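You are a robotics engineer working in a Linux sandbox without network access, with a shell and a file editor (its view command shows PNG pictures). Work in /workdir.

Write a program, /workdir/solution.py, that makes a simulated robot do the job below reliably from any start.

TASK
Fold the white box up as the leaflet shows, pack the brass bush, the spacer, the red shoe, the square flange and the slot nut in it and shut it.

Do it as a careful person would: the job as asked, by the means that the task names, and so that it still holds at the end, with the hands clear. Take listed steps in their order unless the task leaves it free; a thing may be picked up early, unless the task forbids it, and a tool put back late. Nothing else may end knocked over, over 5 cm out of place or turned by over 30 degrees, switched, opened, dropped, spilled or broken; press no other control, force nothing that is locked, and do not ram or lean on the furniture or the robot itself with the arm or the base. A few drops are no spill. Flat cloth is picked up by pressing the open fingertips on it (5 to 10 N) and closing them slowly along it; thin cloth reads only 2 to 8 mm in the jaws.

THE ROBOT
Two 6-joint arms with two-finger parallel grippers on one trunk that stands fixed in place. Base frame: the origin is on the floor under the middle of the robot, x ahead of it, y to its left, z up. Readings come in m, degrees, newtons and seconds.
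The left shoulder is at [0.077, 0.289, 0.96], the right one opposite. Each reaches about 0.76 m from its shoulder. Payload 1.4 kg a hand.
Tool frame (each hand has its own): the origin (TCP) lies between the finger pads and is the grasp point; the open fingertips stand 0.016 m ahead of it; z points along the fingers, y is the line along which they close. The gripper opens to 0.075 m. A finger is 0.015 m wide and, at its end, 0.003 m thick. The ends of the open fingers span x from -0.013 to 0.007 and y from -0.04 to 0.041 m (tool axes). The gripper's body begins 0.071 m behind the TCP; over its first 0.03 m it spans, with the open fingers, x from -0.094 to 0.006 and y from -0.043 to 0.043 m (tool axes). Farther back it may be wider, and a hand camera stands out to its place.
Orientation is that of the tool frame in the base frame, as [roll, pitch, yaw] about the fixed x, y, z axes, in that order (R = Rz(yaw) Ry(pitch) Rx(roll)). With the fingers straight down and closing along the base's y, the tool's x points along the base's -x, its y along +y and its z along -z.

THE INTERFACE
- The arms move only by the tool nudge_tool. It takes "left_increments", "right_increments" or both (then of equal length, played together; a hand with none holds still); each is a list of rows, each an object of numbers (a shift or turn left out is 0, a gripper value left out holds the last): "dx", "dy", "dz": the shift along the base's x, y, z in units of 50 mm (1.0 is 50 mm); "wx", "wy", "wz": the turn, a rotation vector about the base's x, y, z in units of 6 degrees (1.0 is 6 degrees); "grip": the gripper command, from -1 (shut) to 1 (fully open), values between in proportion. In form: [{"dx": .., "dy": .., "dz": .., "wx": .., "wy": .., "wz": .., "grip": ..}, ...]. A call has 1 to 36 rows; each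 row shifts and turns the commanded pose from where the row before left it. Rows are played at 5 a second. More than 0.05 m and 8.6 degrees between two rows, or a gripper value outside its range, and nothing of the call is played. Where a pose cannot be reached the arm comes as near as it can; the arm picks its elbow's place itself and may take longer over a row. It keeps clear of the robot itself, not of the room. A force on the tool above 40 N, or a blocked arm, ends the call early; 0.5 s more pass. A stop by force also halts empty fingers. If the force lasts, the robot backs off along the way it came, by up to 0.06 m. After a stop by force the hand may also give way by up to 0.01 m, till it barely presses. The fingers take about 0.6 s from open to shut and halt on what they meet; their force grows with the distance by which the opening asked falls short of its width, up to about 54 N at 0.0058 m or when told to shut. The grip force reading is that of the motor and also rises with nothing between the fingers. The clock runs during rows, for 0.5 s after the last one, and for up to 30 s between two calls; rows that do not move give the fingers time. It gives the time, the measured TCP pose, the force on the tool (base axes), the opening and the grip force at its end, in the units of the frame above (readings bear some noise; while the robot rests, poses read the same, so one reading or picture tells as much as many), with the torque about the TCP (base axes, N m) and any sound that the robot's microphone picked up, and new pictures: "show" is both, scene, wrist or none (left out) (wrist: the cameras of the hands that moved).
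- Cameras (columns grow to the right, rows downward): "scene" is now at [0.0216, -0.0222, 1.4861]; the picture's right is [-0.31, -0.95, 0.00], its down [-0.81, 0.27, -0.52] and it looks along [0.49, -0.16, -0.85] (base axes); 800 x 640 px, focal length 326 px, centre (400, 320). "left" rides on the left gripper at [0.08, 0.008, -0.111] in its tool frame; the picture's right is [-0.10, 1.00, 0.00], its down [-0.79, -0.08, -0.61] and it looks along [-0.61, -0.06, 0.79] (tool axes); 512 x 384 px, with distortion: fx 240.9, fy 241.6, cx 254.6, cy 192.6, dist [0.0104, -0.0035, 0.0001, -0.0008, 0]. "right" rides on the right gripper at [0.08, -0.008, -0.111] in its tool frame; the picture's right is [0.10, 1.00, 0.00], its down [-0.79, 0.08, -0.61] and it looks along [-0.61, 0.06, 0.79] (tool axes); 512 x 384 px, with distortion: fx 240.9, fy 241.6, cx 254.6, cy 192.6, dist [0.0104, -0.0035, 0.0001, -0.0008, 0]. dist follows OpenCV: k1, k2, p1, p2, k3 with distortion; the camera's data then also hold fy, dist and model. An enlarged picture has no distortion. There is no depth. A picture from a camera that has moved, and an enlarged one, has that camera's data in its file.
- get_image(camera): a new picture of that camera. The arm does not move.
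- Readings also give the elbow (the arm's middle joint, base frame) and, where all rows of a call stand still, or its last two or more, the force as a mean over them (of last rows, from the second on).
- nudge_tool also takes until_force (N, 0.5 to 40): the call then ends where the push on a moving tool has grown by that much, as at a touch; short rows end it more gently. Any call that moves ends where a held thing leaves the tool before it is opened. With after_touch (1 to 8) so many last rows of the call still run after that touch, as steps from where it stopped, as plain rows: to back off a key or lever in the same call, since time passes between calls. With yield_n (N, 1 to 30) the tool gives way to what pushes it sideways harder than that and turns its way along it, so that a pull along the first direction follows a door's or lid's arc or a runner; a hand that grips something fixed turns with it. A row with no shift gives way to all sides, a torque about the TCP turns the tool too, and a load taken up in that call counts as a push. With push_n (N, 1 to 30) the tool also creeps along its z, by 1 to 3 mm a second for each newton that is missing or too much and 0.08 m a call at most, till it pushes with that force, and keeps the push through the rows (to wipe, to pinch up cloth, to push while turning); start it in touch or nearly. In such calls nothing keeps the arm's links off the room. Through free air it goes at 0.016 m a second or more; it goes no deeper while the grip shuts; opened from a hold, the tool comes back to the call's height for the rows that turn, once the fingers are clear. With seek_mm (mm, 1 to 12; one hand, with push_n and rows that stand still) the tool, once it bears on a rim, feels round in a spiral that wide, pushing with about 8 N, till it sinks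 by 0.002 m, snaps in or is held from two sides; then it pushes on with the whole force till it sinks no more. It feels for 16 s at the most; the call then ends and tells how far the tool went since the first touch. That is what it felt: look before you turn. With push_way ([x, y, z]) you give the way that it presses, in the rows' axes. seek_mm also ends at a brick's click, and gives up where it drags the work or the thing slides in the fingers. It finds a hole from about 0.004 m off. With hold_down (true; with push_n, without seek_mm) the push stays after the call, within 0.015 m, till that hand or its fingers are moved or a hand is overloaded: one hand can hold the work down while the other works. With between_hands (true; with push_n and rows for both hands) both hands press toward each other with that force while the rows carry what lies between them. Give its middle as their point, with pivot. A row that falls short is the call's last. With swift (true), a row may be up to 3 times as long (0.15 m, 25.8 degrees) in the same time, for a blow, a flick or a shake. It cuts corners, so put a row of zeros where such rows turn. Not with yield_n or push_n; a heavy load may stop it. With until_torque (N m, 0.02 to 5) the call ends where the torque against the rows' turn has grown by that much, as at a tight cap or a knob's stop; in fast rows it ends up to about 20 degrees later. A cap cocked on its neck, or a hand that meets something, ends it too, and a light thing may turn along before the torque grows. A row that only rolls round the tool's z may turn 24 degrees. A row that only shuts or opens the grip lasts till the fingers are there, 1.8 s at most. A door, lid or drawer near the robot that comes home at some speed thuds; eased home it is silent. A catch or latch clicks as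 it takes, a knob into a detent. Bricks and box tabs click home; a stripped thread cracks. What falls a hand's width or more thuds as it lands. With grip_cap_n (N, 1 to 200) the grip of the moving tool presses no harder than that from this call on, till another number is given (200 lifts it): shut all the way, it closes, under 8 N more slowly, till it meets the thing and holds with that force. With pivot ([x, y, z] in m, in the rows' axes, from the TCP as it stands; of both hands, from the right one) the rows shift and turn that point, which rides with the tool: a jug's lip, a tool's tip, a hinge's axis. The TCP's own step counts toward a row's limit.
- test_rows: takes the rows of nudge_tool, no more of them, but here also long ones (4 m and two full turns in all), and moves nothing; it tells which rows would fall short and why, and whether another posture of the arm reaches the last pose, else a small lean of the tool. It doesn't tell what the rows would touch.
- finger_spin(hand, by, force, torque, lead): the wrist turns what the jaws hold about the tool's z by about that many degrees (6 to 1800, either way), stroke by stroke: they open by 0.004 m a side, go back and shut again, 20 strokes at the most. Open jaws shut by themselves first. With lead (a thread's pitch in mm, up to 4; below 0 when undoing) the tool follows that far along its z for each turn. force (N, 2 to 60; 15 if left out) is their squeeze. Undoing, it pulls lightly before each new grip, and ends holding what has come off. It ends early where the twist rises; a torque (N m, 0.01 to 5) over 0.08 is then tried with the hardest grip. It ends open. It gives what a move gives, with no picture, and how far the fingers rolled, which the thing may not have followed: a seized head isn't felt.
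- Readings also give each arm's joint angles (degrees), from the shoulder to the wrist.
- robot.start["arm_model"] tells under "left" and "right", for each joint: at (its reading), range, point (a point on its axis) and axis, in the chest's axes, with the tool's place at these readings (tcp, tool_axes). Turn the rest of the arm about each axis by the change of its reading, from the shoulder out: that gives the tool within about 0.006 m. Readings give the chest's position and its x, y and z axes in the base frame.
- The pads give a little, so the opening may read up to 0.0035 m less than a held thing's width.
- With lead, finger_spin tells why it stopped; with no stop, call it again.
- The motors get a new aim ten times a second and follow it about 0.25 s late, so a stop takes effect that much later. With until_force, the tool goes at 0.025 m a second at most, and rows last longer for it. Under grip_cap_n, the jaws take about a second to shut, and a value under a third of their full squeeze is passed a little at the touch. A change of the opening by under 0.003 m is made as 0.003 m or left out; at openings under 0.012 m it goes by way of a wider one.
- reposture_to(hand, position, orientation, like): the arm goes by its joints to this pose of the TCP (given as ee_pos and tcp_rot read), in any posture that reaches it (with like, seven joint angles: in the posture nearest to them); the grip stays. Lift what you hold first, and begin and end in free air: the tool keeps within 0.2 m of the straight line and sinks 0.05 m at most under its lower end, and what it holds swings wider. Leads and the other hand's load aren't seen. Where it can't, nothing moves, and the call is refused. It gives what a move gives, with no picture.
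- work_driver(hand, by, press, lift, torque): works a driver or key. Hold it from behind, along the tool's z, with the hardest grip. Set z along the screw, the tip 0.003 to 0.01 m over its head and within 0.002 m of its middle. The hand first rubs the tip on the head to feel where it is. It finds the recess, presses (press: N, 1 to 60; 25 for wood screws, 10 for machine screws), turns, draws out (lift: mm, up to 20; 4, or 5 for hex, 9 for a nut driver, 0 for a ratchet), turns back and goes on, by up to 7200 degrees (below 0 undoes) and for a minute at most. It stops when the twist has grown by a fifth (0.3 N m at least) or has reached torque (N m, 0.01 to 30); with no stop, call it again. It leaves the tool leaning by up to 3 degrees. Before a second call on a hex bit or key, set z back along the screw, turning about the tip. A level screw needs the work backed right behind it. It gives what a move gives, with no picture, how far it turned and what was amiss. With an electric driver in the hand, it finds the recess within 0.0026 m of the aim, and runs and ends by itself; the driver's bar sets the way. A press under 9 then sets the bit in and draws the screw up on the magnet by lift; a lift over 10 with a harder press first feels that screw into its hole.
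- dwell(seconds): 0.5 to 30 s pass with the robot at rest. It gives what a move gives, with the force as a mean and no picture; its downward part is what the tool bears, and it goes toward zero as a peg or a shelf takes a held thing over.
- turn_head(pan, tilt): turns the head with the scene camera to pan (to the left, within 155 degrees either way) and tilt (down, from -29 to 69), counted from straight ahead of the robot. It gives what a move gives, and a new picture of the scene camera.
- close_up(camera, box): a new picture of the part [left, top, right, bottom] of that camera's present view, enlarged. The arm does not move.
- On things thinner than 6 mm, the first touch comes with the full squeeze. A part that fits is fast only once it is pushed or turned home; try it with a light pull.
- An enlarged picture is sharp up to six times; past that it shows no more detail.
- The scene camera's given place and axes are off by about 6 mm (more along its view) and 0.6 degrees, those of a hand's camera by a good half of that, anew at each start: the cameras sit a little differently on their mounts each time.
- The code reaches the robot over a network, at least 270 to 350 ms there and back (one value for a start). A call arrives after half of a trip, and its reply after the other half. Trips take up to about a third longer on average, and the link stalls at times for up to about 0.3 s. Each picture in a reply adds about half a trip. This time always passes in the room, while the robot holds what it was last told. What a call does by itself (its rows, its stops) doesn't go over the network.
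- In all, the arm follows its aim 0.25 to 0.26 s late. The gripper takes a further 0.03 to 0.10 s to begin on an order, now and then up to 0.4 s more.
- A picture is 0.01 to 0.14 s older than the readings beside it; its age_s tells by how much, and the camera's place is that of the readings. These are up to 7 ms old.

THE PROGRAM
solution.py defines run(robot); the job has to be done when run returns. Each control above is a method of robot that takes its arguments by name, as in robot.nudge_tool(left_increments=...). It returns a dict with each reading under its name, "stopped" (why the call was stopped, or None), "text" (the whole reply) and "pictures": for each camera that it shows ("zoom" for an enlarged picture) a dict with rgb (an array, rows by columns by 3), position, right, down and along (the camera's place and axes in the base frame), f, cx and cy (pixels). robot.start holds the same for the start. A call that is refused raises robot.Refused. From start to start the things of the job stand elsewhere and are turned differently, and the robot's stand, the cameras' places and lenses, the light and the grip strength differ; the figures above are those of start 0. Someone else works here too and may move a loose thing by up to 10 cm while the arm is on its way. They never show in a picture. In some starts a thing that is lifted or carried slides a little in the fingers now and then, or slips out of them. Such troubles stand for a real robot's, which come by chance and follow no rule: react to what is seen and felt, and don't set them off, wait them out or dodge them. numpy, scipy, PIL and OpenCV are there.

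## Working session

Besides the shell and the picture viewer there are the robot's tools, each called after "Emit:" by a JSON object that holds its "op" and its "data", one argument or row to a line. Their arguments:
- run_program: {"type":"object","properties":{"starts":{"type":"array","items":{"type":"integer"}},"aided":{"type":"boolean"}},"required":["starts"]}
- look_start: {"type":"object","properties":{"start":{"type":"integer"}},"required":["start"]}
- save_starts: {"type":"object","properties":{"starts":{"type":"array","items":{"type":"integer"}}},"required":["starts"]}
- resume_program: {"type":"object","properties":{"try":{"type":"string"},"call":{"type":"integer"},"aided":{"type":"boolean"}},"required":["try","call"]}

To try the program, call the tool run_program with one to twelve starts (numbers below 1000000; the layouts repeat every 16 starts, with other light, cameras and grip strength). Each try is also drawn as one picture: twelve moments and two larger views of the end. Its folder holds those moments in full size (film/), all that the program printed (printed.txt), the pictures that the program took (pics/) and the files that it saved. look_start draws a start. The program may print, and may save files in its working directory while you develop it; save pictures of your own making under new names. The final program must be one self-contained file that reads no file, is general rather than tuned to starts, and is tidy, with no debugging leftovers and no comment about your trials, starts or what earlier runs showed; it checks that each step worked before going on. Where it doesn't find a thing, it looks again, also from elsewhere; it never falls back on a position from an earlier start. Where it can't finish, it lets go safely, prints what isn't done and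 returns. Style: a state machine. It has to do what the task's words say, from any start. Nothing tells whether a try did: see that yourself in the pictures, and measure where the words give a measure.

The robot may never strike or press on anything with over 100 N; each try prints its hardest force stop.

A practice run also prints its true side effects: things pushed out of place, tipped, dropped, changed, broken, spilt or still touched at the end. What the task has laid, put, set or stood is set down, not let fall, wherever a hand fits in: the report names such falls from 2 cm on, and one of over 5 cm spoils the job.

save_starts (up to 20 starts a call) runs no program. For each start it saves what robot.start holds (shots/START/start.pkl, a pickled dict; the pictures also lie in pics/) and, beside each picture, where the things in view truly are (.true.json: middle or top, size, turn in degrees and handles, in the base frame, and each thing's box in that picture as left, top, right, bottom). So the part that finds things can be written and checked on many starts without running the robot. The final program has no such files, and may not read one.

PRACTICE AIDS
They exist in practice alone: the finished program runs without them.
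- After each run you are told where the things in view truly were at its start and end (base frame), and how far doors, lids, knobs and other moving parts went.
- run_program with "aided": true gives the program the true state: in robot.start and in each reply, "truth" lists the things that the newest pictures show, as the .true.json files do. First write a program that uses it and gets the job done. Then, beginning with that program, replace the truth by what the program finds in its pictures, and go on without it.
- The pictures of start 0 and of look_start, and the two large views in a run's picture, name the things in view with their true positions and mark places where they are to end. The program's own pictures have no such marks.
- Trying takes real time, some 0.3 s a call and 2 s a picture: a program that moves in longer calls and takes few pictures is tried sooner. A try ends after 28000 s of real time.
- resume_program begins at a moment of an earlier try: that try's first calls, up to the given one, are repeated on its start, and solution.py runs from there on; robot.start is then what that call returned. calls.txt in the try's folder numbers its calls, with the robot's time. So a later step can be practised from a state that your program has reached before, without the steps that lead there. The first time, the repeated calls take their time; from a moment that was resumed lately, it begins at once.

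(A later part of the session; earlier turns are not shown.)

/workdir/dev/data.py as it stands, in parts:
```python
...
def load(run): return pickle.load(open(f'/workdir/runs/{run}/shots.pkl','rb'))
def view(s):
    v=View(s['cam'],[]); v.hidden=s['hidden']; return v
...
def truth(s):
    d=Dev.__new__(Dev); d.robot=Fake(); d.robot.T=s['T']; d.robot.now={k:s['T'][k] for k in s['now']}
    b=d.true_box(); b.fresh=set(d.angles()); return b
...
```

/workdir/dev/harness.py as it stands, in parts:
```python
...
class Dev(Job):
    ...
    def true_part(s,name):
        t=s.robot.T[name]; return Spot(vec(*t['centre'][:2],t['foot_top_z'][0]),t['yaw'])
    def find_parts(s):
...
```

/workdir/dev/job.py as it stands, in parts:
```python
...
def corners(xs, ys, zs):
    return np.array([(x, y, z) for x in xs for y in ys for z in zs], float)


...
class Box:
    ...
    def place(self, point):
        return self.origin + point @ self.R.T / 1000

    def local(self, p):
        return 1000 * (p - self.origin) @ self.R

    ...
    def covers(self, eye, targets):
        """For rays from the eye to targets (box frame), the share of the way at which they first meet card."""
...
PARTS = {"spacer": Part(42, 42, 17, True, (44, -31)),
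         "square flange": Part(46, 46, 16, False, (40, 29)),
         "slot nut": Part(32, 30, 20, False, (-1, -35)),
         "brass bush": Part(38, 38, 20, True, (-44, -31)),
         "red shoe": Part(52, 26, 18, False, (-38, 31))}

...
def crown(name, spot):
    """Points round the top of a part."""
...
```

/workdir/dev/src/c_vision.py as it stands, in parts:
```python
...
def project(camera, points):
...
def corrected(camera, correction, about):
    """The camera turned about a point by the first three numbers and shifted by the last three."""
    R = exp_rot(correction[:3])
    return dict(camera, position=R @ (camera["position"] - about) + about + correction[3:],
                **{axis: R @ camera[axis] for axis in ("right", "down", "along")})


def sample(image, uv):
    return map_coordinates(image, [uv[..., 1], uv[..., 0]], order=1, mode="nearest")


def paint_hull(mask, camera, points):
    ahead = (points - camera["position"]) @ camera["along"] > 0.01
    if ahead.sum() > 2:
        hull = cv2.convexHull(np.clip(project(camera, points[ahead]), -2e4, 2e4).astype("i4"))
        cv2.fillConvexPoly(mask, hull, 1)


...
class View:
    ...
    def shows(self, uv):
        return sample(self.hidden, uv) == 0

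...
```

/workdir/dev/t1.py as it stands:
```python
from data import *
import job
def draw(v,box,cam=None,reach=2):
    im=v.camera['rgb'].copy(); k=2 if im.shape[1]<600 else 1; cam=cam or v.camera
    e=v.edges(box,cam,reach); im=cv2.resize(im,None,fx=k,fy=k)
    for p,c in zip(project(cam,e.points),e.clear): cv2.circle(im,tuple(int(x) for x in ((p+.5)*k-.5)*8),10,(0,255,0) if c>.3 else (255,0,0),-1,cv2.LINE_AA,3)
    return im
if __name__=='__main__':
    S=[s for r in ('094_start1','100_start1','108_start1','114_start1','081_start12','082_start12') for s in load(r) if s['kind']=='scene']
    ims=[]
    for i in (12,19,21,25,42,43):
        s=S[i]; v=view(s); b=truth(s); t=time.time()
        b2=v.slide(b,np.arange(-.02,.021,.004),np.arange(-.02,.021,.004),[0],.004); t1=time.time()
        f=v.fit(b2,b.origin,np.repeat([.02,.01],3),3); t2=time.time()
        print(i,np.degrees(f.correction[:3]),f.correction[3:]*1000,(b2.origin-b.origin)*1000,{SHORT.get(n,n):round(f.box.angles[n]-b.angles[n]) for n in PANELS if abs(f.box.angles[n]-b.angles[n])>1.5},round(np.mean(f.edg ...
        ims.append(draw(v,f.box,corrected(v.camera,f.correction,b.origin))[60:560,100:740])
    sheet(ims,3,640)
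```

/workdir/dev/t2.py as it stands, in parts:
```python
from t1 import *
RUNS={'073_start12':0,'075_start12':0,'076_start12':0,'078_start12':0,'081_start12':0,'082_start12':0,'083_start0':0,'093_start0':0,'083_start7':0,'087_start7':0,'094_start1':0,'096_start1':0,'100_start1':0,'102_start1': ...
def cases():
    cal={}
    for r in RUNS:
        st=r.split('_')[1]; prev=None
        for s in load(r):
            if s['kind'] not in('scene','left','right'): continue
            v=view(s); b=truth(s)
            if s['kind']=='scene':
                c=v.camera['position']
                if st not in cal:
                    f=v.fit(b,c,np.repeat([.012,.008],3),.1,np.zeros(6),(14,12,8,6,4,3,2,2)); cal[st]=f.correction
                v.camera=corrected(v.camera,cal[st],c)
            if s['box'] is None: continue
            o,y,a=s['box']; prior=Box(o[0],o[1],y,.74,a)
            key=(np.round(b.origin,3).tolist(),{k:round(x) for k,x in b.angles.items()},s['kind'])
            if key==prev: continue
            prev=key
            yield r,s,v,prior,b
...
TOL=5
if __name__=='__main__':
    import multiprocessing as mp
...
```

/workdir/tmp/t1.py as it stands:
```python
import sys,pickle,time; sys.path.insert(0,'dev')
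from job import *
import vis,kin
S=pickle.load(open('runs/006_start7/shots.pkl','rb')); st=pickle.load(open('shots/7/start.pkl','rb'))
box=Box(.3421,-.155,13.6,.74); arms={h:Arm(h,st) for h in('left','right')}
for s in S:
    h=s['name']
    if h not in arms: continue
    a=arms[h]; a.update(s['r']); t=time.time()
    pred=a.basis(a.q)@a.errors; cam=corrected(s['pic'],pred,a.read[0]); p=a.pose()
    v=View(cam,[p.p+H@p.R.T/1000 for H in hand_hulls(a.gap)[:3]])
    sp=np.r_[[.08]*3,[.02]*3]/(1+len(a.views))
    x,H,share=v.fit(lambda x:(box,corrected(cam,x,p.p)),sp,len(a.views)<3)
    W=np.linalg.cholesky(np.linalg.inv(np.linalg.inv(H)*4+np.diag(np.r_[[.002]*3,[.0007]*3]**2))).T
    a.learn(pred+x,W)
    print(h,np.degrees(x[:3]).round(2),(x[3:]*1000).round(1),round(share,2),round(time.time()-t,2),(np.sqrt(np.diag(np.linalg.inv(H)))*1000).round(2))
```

```bash
cd /workdir/dev; cat > t5.py <<'E'
from t2 import *
def tspot(s,n): t=s['T'][n]; return Spot(vec(*t['centre'][:2],t['foot_top_z'][0]),t['yaw'])
def pcases():
    cal={}
    for r in [f'115_start{i}' for i in range(16,24)]+['094_start1','094_start6','094_start8','083_start0','083_start7','093_start0','073_start12','081_start12','114_start1']:
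        st=r.split('_')[1]; E,L=LAYOUT[int(st[5:])%16]; prev=None
        for s in load(r):
            v=view(s); b=truth(s)
            if s['kind'] in('scene','parts','full'):
                c=v.camera['position']
                if st not in cal and s['kind']=='scene': cal[st]=v.fit(b,c,np.repeat([.012,.008],3),.1,np.zeros(6),(14,12,8,6,4,3,2,2)).correction
                if st in cal: v.camera=corrected(v.camera,cal[st],c)
            if s['kind']=='parts' and r[:3]=='115' or s['kind']=='scene' and r[:3] in('114','081','093') or s['kind'] in PARTS:
                key=(s['kind'],[np.round(s['T'][n]['centre'],2).tolist() for n in PARTS if n in s['T']])
                if key!=prev or s['kind'] in PARTS: yield r,s,v,b,E,L
                prev=key
def wood(v,b,E,L):
    P=corners(np.arange(E+.02,E+.33,.015),np.arange(L-.7,L+.04,.015),[.74]); uv=project(v.camera,P)
    ok=v.shows(uv)&np.isinf(b.covers(b.local(v.camera['position']),b.local(P)))
    return np.median([sample(v.tone[...,k],uv[ok]) for k in range(3)],1)
def feat(t): return np.stack([t[...,0]-t[...,1],t[...,2]-t[...,1],t.mean(-1)],-1)
if __name__=='__main__':
    import matplotlib; matplotlib.use('Agg'); import matplotlib.pyplot as plt
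    D={}; W=[]
    for r,s,v,b,E,L in pcases():
        w=wood(v,b,E,L); F=feat(v.tone-w); W.append(feat(w)); h=int(s['kind'] in PARTS)
        for n in PARTS:
            if n not in s['T'] or (h and n!=s['kind']): continue
            sp=tspot(s,n); c=crown(n,sp); m=np.zeros(v.white.shape,'u1'); paint_hull(m,v.camera,np.vstack([c,c-Z*PARTS[n].height/1000]))
            m=cv2.erode(m,np.ones((9,9),'u1'))&(1-v.hidden); f=F[m>0]
            if len(f)>50: D.setdefault((n,h),[]).append(f[np.random.randint(len(f),size=150)])
        for n,P in (('wood',corners(np.arange(E+.02,E+.33,.02),np.arange(L-.7,L-.02,.03),[.74])),('line',corners(np.arange(E+.02,E+.33,.003),[L],[.74])),('card',b.place(corners(np.arange(-80,80,10),np.arange(-250,70,20),[3])))):
            uv=project(v.camera,P); ok=v.shows(uv)
            if n=='wood': ok&=np.isinf(b.covers(b.local(v.camera['position']),b.local(P)))
            D.setdefault((n,h),[]).append(np.stack([sample(F[...,k],uv[ok]) for k in range(3)],1)[:60])
    print('wood',np.percentile(W,[0,10,50,90,100],axis=0).round(2).tolist())
    col={'spacer':'b','square flange':'c','slot nut':'k','brass bush':'olive','red shoe':'r','wood':'orange','line':'yellow','card':'m'}
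    fig,ax=plt.subplots(2,2,figsize=(16,11))
    for (n,h),f in D.items():
        f=np.vstack(f); ax[h,0].scatter(f[:,0],f[:,1],s=2,c=col[n],alpha=.4); ax[h,1].scatter(f[:,2],f[:,1],s=2,c=col[n],alpha=.4)
        print(n,h,len(f),np.percentile(f,[15,50,85],axis=0).T.round(2).tolist())
    [a.grid() for a in ax.flat]; plt.tight_layout(); plt.savefig('../tmp/l.png',dpi=100)
E
python3 t5.py
```

```text
Traceback (most recent call last):
  File "/workdir/dev/t5.py", line 23, in <module>
    import matplotlib; matplotlib.use('Agg'); import matplotlib.pyplot as plt
    ^^^^^^^^^^^^^^^^^
ModuleNotFoundError: No module named 'matplotlib'
```

View /workdir/tmp/l.png

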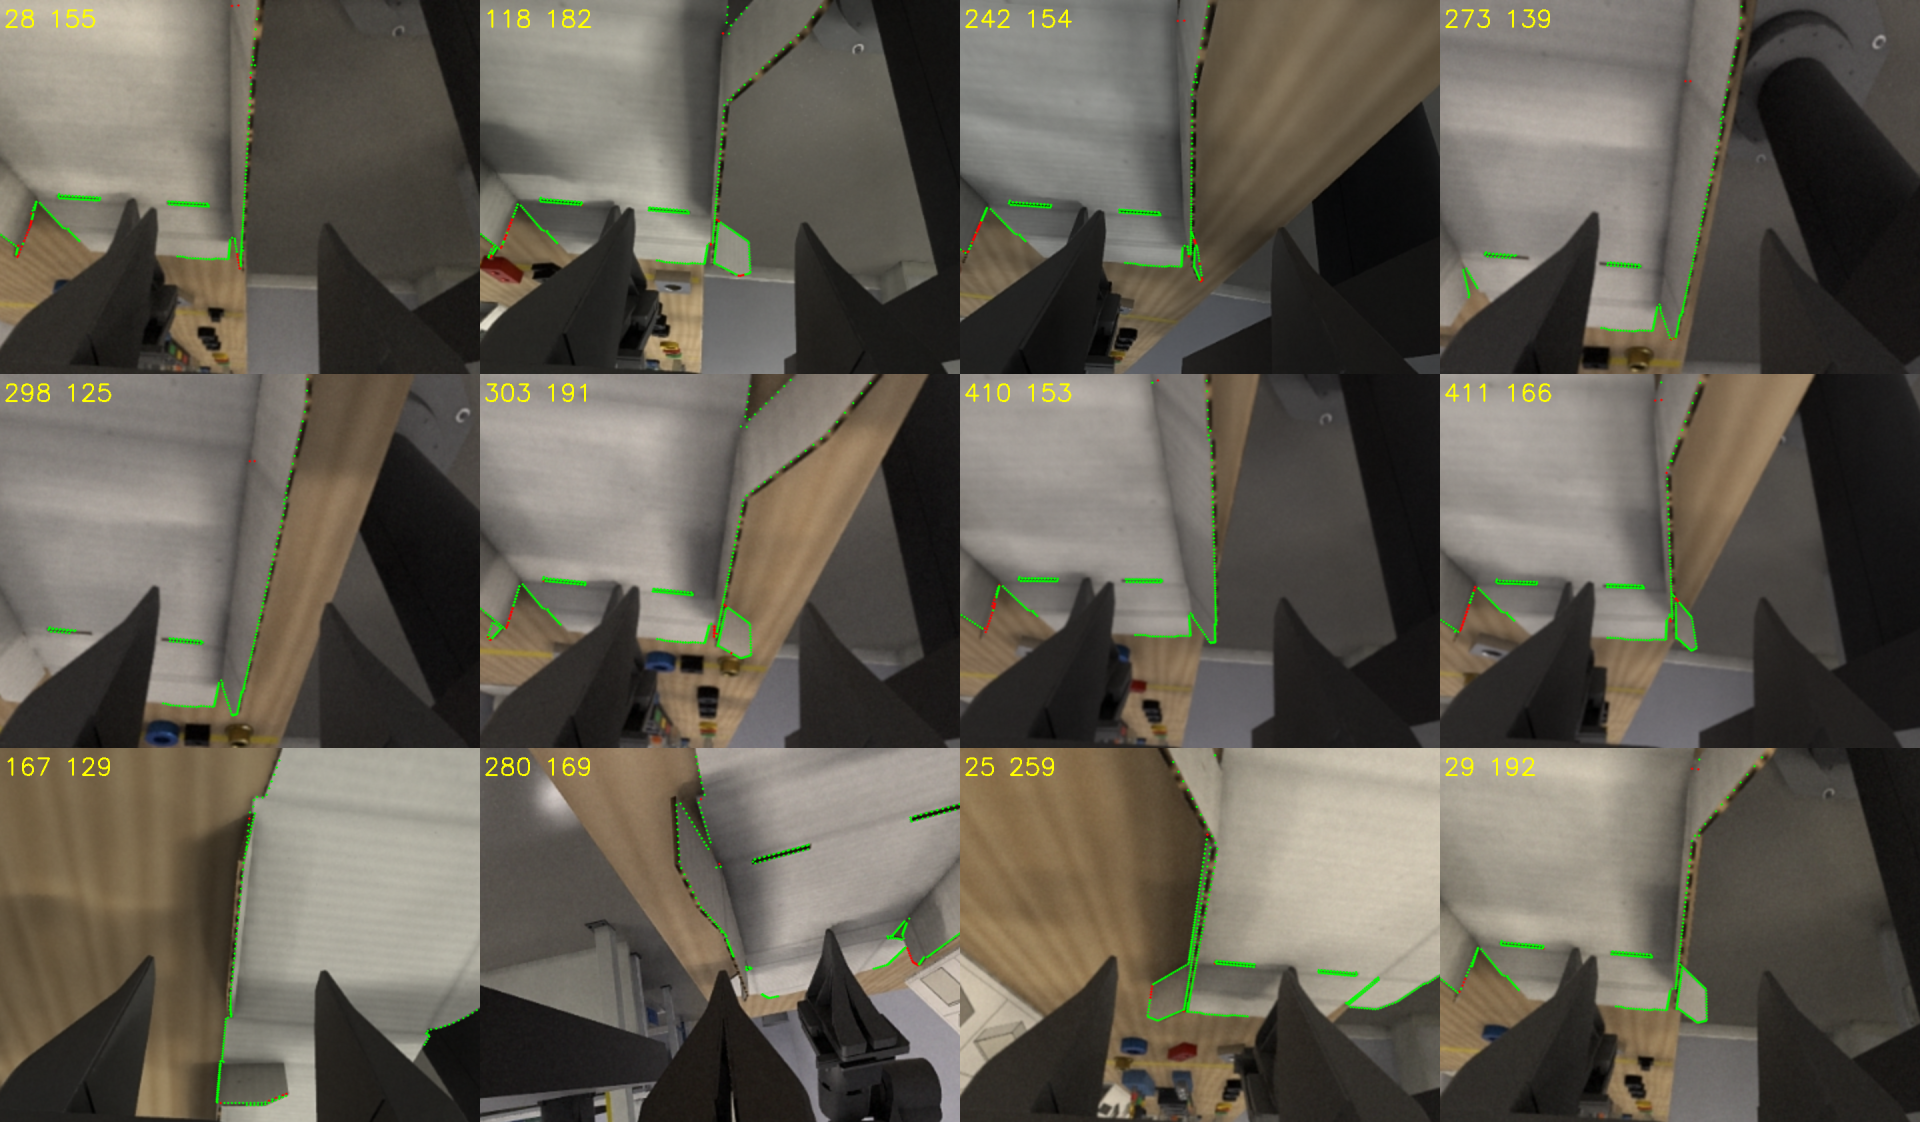

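```bash
cd /workdir/dev; ls -la . src; wc -l src/*; cat src/a_base.py
```

```text
.:
total 320
drwxr-xr-x 4 agent agent  4096 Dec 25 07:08 .
drwxr-xr-x 8 agent agent  4096 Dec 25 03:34 ..
drwxr-xr-x 2 agent agent  4096 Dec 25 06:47 __pycache__
-rwxr-xr-x 1 agent agent   221 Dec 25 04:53 brief.sh
-rw-r--r-- 1 agent agent   135 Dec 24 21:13 build.py
-rw-r--r-- 1 agent agent  6686 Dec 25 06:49 c_vision_114.bak
-rw-r--r-- 1 agent agent  7865 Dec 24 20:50 core.py
-rw-r--r-- 1 agent agent   720 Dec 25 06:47 data.py
-rw-r--r-- 1 agent agent 30896 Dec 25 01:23 e_job_072.bak
-rw-r--r-- 1 agent agent 17819 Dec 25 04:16 e_job_094.bak
-rw-r--r-- 1 agent agent 20278 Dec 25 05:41 e_job_103.bak
-rw-r--r-- 1 agent agent  1649 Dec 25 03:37 exp.py
-rw-r--r-- 1 agent agent 15026 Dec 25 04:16 f_job_094.bak
-rw-r--r-- 1 agent agent 15343 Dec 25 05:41 f_job_103.bak
-rw-r--r-- 1 agent agent 14298 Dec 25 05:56 f_job_106.bak
-rw-r--r-- 1 agent agent  2069 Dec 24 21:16 fake.py
-rw-r--r-- 1 agent agent  1009 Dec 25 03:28 fricplot.py
-rw-r--r-- 1 agent agent  8968 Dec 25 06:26 harness.py
-rw-r--r-- 1 agent agent 77293 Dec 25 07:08 job.py
-rw-r--r-- 1 agent agent  3026 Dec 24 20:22 kin.py
-rw-r--r-- 1 agent agent   215 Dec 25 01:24 layout.py
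-rw-r--r-- 1 agent agent   527 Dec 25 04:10 rows.py
-rw-r--r-- 1 agent agent   903 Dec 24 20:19 sheet.py
-rwxr-xr-x 1 agent agent   202 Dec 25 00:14 show.sh
drwxr-xr-x 2 agent agent  4096 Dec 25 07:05 src
-rw-r--r-- 1 agent agent   327 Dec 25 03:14 sub.py
-rw-r--r-- 1 agent agent  1192 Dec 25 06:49 t1.py
-rw-r--r-- 1 agent agent  3088 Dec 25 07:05 t2.py
-rw-r--r-- 1 agent agent   487 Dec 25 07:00 t3.py
-rw-r--r-- 1 agent agent   738 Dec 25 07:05 t4.py
-rw-r--r-- 1 agent agent  3120 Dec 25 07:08 t5.py
-rw-r--r-- 1 agent agent   581 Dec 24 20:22 th7.pkl
-rw-r--r-- 1 agent agent  7049 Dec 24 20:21 vis.py

src:
total 96
drwxr-xr-x 2 agent agent  4096 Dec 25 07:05 .
drwxr-xr-x 4 agent agent  4096 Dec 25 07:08 ..
-rw-r--r-- 1 agent agent 11605 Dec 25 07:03 a_base.py
-rw-r--r-- 1 agent agent  9163 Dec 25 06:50 b_box.py
-rw-r--r-- 1 agent agent 11308 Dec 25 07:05 c_vision.py
-rw-r--r-- 1 agent agent  9252 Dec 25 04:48 d_cell.py
-rw-r--r-- 1 agent agent   986 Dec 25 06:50 d_eyes.py
-rw-r--r-- 1 agent agent 19565 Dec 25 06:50 e_job.py
-rw-r--r-- 1 agent agent 15414 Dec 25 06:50 f_job.py
  280 src/a_base.py
  183 src/b_box.py
  182 src/c_vision.py
  172 src/d_cell.py
   24 src/d_eyes.py
  333 src/e_job.py
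  288 src/f_job.py
 1462 total
"""Folds the white mailer box, packs five parts in it and shuts it.

The box frame has its origin on the table under the middle of the floor, Y toward the front wall and
Z up. Places in it are given in millimetres, places in the base frame in metres, angles in degrees.
"""
import contextlib
import copy
import functools
import itertools
import re
from collections import Counter, namedtuple

import cv2
import numpy as np
from scipy.ndimage import gaussian_filter, map_coordinates
from scipy.optimize import least_squares
from scipy.spatial import ConvexHull
from scipy.spatial.transform import Rotation

X, Y, Z = np.eye(3)


class Setback(Exception):
    """A step did not work; it may be tried again."""


class Slip(Setback):
    """The jaws have lost their hold."""


# ---------------------------------------------------------------------------------------- geometry

def vec(*values):
    return np.array(values, float)


def unit(v):
    return v / (np.linalg.norm(v, axis=-1, keepdims=True) + 1e-12)


def dot(a, b):
    return (a * b).sum(-1, keepdims=True)


def sin(degrees):
    return np.sin(np.radians(degrees))


def cos(degrees):
    return np.cos(np.radians(degrees))


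def wrap(degrees, period=360):
    return (degrees + period / 2) % period - period / 2


def skew(v):
    return np.array([[0, -v[2], v[1]], [v[2], 0, -v[0]], [-v[1], v[0], 0]])


def exp_rot(v):
    return cv2.Rodrigues(np.array(v, float))[0]


def log_rot(R):
    return Rotation.from_matrix(R).as_rotvec()


def turn(axis, degrees):
    return exp_rot(axis * np.radians(degrees))


def tilt(toward, degrees):
    """The turn that swings hanging fingers toward a level direction."""
    return turn(np.cross(toward, Z), degrees)


def hanging(x_axis):
    """Tool orientation with the fingers straight down."""
    return np.c_[x_axis, np.cross(-Z, x_axis), -Z]


def ahead(lean):
    """Tool orientation with the jaws along Y and the fingers leaning toward X."""
    return tilt(X, lean) @ hanging(-X)


def corners(xs, ys, zs):
    return np.array([(x, y, z) for x in xs for y in ys for z in zs], float)


# -------------------------------------------------------------------------------------------- arms

OPEN = 75

# A tool pose in the base frame, the opening in mm (None keeps it) and the wrench that the tool exerts.
Way = namedtuple("Way", "p R gap load", defaults=(None, np.zeros(6)))


def between(start, goal, share):
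    return Way(start.p + share * (goal.p - start.p), exp_rot(share * log_rot(goal.R @ start.R.T)) @ start.R,
               goal.gap, start.load + share * (goal.load - start.load))


def fingertip(R, y=0.0):
    """The lowest point of a finger's end (tool axes, mm) at the place y along the jaws."""
    return vec(np.clip(-40 * R[2, 0], -6, 6), y, 16)


def hand_hulls(gap):
    """Convex pieces of a hand (tool axes, mm): two fingers, rail, motor and camera."""
    sections = ((16, -6, 6.5, 0, 3), (-35, -53, 7, 1, 17), (-54, -95, 7.5, 2, 24), (-72, -95, 7.5, 2, 27))
    fingers = [np.vstack([corners((x0, x1), (side * (gap / 2 + y0), side * (gap / 2 + y1)), (z,))
                          for z, x0, x1, y0, y1 in sections]) for side in (1, -1)]
    return fingers + [corners((-95, 8), (-43, 43), (-92, -65)), corners((-74, -14), (-30, 30), (-190, -92)),
                      corners((-14, 95), (-20, 20), (-132, -100))]


def clearance(way, points):
    """About how many millimetres the hand stays away from points."""
    local = np.c_[1000 * (points - way.p) @ way.R, np.ones(len(points))]
    return min((local @ ConvexHull(hull).equations.T).max(1).min() for hull in hand_hulls(way.gap))


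class Arm:
    """Kinematics of one arm, a fitted model of how it differs from its readings, and its command."""

    JOINTS = [0, 1, 3, 4, 5, 6]
    STIFFNESS = vec(320, 360, 320, 16, 14, 10)
    FLEX = vec(1, 1, 1, 12, 12, 12) / 1000
    SEED = vec(20, 20, 100, 50, 90, 0)
    BULK = np.vstack(hand_hulls(0)[2:]) / 1000

    def __init__(self, name, start):
        model, chest = start["arm_model"][name], vec(*start["chest position"])
        self.name = name
        self.zero, self.range, self.points, axes = (
            np.array(model[key], float)[self.JOINTS] for key in ("at", "range", "point", "axis"))
        self.points += chest
        self.axes = axes / np.linalg.norm(axes, axis=1)[:, None]
        self.tcp = model["tcp"] + chest
        self.tool = Rotation.from_matrix(np.transpose(model["tool_axes"])).as_matrix()
        self.errors = np.zeros(24)
        self.lessons = []
        self.trim = np.zeros(3)
        self.vigour, self.adrift = 1.0, False
        self.update(start)
        self.yield_command()

    def update(self, reply):
        self.q = vec(*reply[self.name + "_joint angles"])[self.JOINTS]
        self.gap = 1000 * reply[self.name + "_finger_gap"]
        self.read = (vec(*reply[self.name + "_ee_pos"]),
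                     Rotation.from_euler("xyz", reply[self.name + "_tcp_rot"], degrees=True).as_matrix())

    def yield_command(self):
        """Takes the present pose as the commanded one, as the robot does after a stop."""
        self.command, self.aim = self.read, self.pose()

    def pose(self):
        error = self.error(self.q)
        return Way(self.read[0] + error[3:], exp_rot(error[:3]) @ self.read[1])

    def chain(self, q):
        R, t, points, axes = np.eye(3), np.zeros(3), [], []
        for point, axis, angle in zip(self.points, self.axes, np.radians(q - self.zero)):
            points.append(R @ point + t)
            axes.append(R @ axis)
            step = exp_rot(axes[-1] * angle)
            R, t = step @ R, step @ (t - points[-1]) + points[-1]
        p, points, axes = R @ self.tcp + t, np.array(points), np.array(axes)
        return p, R @ self.tool, points, np.vstack([np.cross(axes, p - points).T, axes.T])

    def solve(self, p, R, q=SEED):
        """Joint angles for a pose as read, and whether they reach it."""
        weight = vec(1, 1, 1, 0.2, 0.2, 0.2)
        for _ in range(60):
            now_p, now_R, _, J = self.chain(q)
            miss = weight * np.r_[p - now_p, log_rot(R @ now_R.T)]
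            if np.linalg.norm(miss) < 1e-4:
                break
            J = J * weight[:, None]
            step = np.degrees(J.T @ np.linalg.solve(J @ J.T + 1e-4 * np.eye(6), miss))
            q, before = np.clip(q + step * min(1, 20 / np.abs(step).max()), *self.range.T), q
            if np.abs(q - before).max() < 1e-2:
                break
        return q, np.linalg.norm(miss) < 1e-3

    def basis(self, q):
        """Turn and shift of the hand per unit of joint offset, sag, shoulder error and camera mount."""
        p, R, points, J = self.chain(q)
        masses = ((1, 1.3, points[1:3].mean(0)), (2, 1.0, points[2:4].mean(0)), (3, 0.45, points[4]),
                  (4, 0.4, points[5]), (5, 0.7, p + R @ vec(-0.04, 0, -0.09)))
        gravity = [sum(-9.8 * mass * (at - points[j]) @ np.cross(Z, J[3:, j]) for link, mass, at in masses
                       if link >= j) for j in range(6)]
        J, one, none = np.roll(J, 3, 0), np.eye(3), np.zeros((3, 3))
        return np.hstack([J * 0.03, J * gravity * [0, 0.001, 0.001, 0.008, 0.008, 0.008],
                          np.vstack([one, -skew(p - self.points[0])]) * 0.012, np.vstack([none, one]) * 0.008,
                          np.vstack([R, skew(R @ vec(0.08, 0, -0.111)) @ R]) * 0.006, np.vstack([none, R]) * 0.005])

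    def error(self, q):
        return self.basis(q)[:, :18] @ self.errors[:18]

    def learn(self, rows, misses):
        """Refits the error model with more measurements, each scaled by its uncertainty."""
        self.lessons.append((rows, rows @ self.errors + misses))
        A, b = (np.concatenate(part) for part in zip(*self.lessons))
        self.errors = np.linalg.solve(A.T @ A + np.eye(len(self.errors)), A.T @ b)

    def finger(self, y=0.0):
        """Where a fingertip is, with the links bent by their load."""
        hand = self.pose()
        lever, flex = hand.R @ fingertip(hand.R, y) / 1000, self.chain(self.q)[3] @ (self.FLEX * self.torques())
        return hand.p + lever - flex[:3] - np.cross(flex[3:], lever)

    def feel(self, height, y=0.0):
        """Learns from a fingertip that is pressed on something of known height."""
        tip = self.finger(y)
        row = np.r_[np.cross(tip - self.read[0], Z), Z] @ self.basis(self.q) * (np.arange(24) < 18)
        if abs(height - tip[2]) < 0.008:
            self.learn(row[None] / 0.001, vec(height - tip[2]) / 0.001)

    def order(self, way, q=SEED):
        """The pose to command so that the tool truly stands at a way and exerts its load, the joints, their room."""
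        for _ in range(2):
            error = self.error(q)
            p, R = way.p - error[3:], exp_rot(-error[:3]) @ way.R
            q, reached = self.solve(p, R, q)
        now_p, now_R, _, J = self.chain(q)
        wound = q + np.degrees(self.vigour * J.T @ way.load * (1 / self.STIFFNESS + self.FLEX))
        wound_p, wound_R = self.chain(wound)[:2]
        room = min(np.min([q, wound] - self.range[:, 0]), np.min(self.range[:, 1] - [q, wound]), q[2] - 20)
        bulk = wound_p + self.BULK @ wound_R.T
        off_trunk = 1000 * np.maximum(bulk[:, 0] - 0.16, np.abs(bulk[:, 1]) - 0.24).min()
        room = max(min(room, off_trunk - 6), 0) if reached and off_trunk > 0 else -1.0
        return (p + self.trim + wound_p - now_p, wound_R @ now_R.T @ R), q, room

    def give(self, way, push):
        """The millimetres by which the arm yields to a downward push of a fingertip that does not slide."""
        J = self.chain(self.order(way)[1])[3][:3]
        return 1000 * self.vigour * push / np.linalg.inv(J * (1 / self.STIFFNESS + self.FLEX) @ J.T)[2, 2]

    def margin(self, ways):
        """The least room in degrees that the joints have at these ways; below zero if out of reach."""
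        least, q = 90.0, self.SEED
        for way in ways:
            _, q, room = self.order(way, q)
            least = min(least, room)
            if least < 0:
                break
        return least

    def way_at(self, q, gap=None):
        (p, R), error = self.chain(q)[:2], self.error(q)
        return Way(p + error[3:], exp_rot(error[:3]) @ R, gap)

    def above(self, way, height):
        """An unloaded way some millimetres over this one; drawn toward the shoulder or leaning where joints run out."""
        inward = unit((self.points[0] - way.p) * (1, 1, 0))
        for share in (0, 0.15, 0.3):
            option = Way(way.p + (Z + share * inward) * height / 1000, way.R, way.gap)
            if self.margin([option]) > 3:
                return option
        q = self.order(way)[1]
        for _ in range(6):
            miss = way.p + Z * height / 1000 - self.way_at(q).p
            q[:3] += np.degrees(np.linalg.lstsq(self.chain(q)[3][:3, :3], miss, rcond=0.05)[0])
            q = np.clip(q, np.maximum(self.range[:, 0] + 4, vec(-180, -180, 24, -180, -180, -180)), self.range[:, 1] - 4)
        return self.way_at(q, way.gap)

    def torques(self):
        """What the joints exert, from how far they lag behind their command."""
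        p, R = self.chain(self.q)[:2]
        wound = self.solve(self.command[0] - self.trim + p - self.read[0], self.command[1] @ self.read[1].T @ R, self.q)[0]
        return self.STIFFNESS * np.radians(wound - self.q)

    def effort(self):
        """The force that the tool exerts."""
        J, weight = self.chain(self.q)[3], 1 / vec(0.8, 1.0, 0.8, 0.15, 0.12, 0.1)
        return np.linalg.lstsq(J[:3].T * weight[:, None], self.torques() * weight, rcond=None)[0]
```

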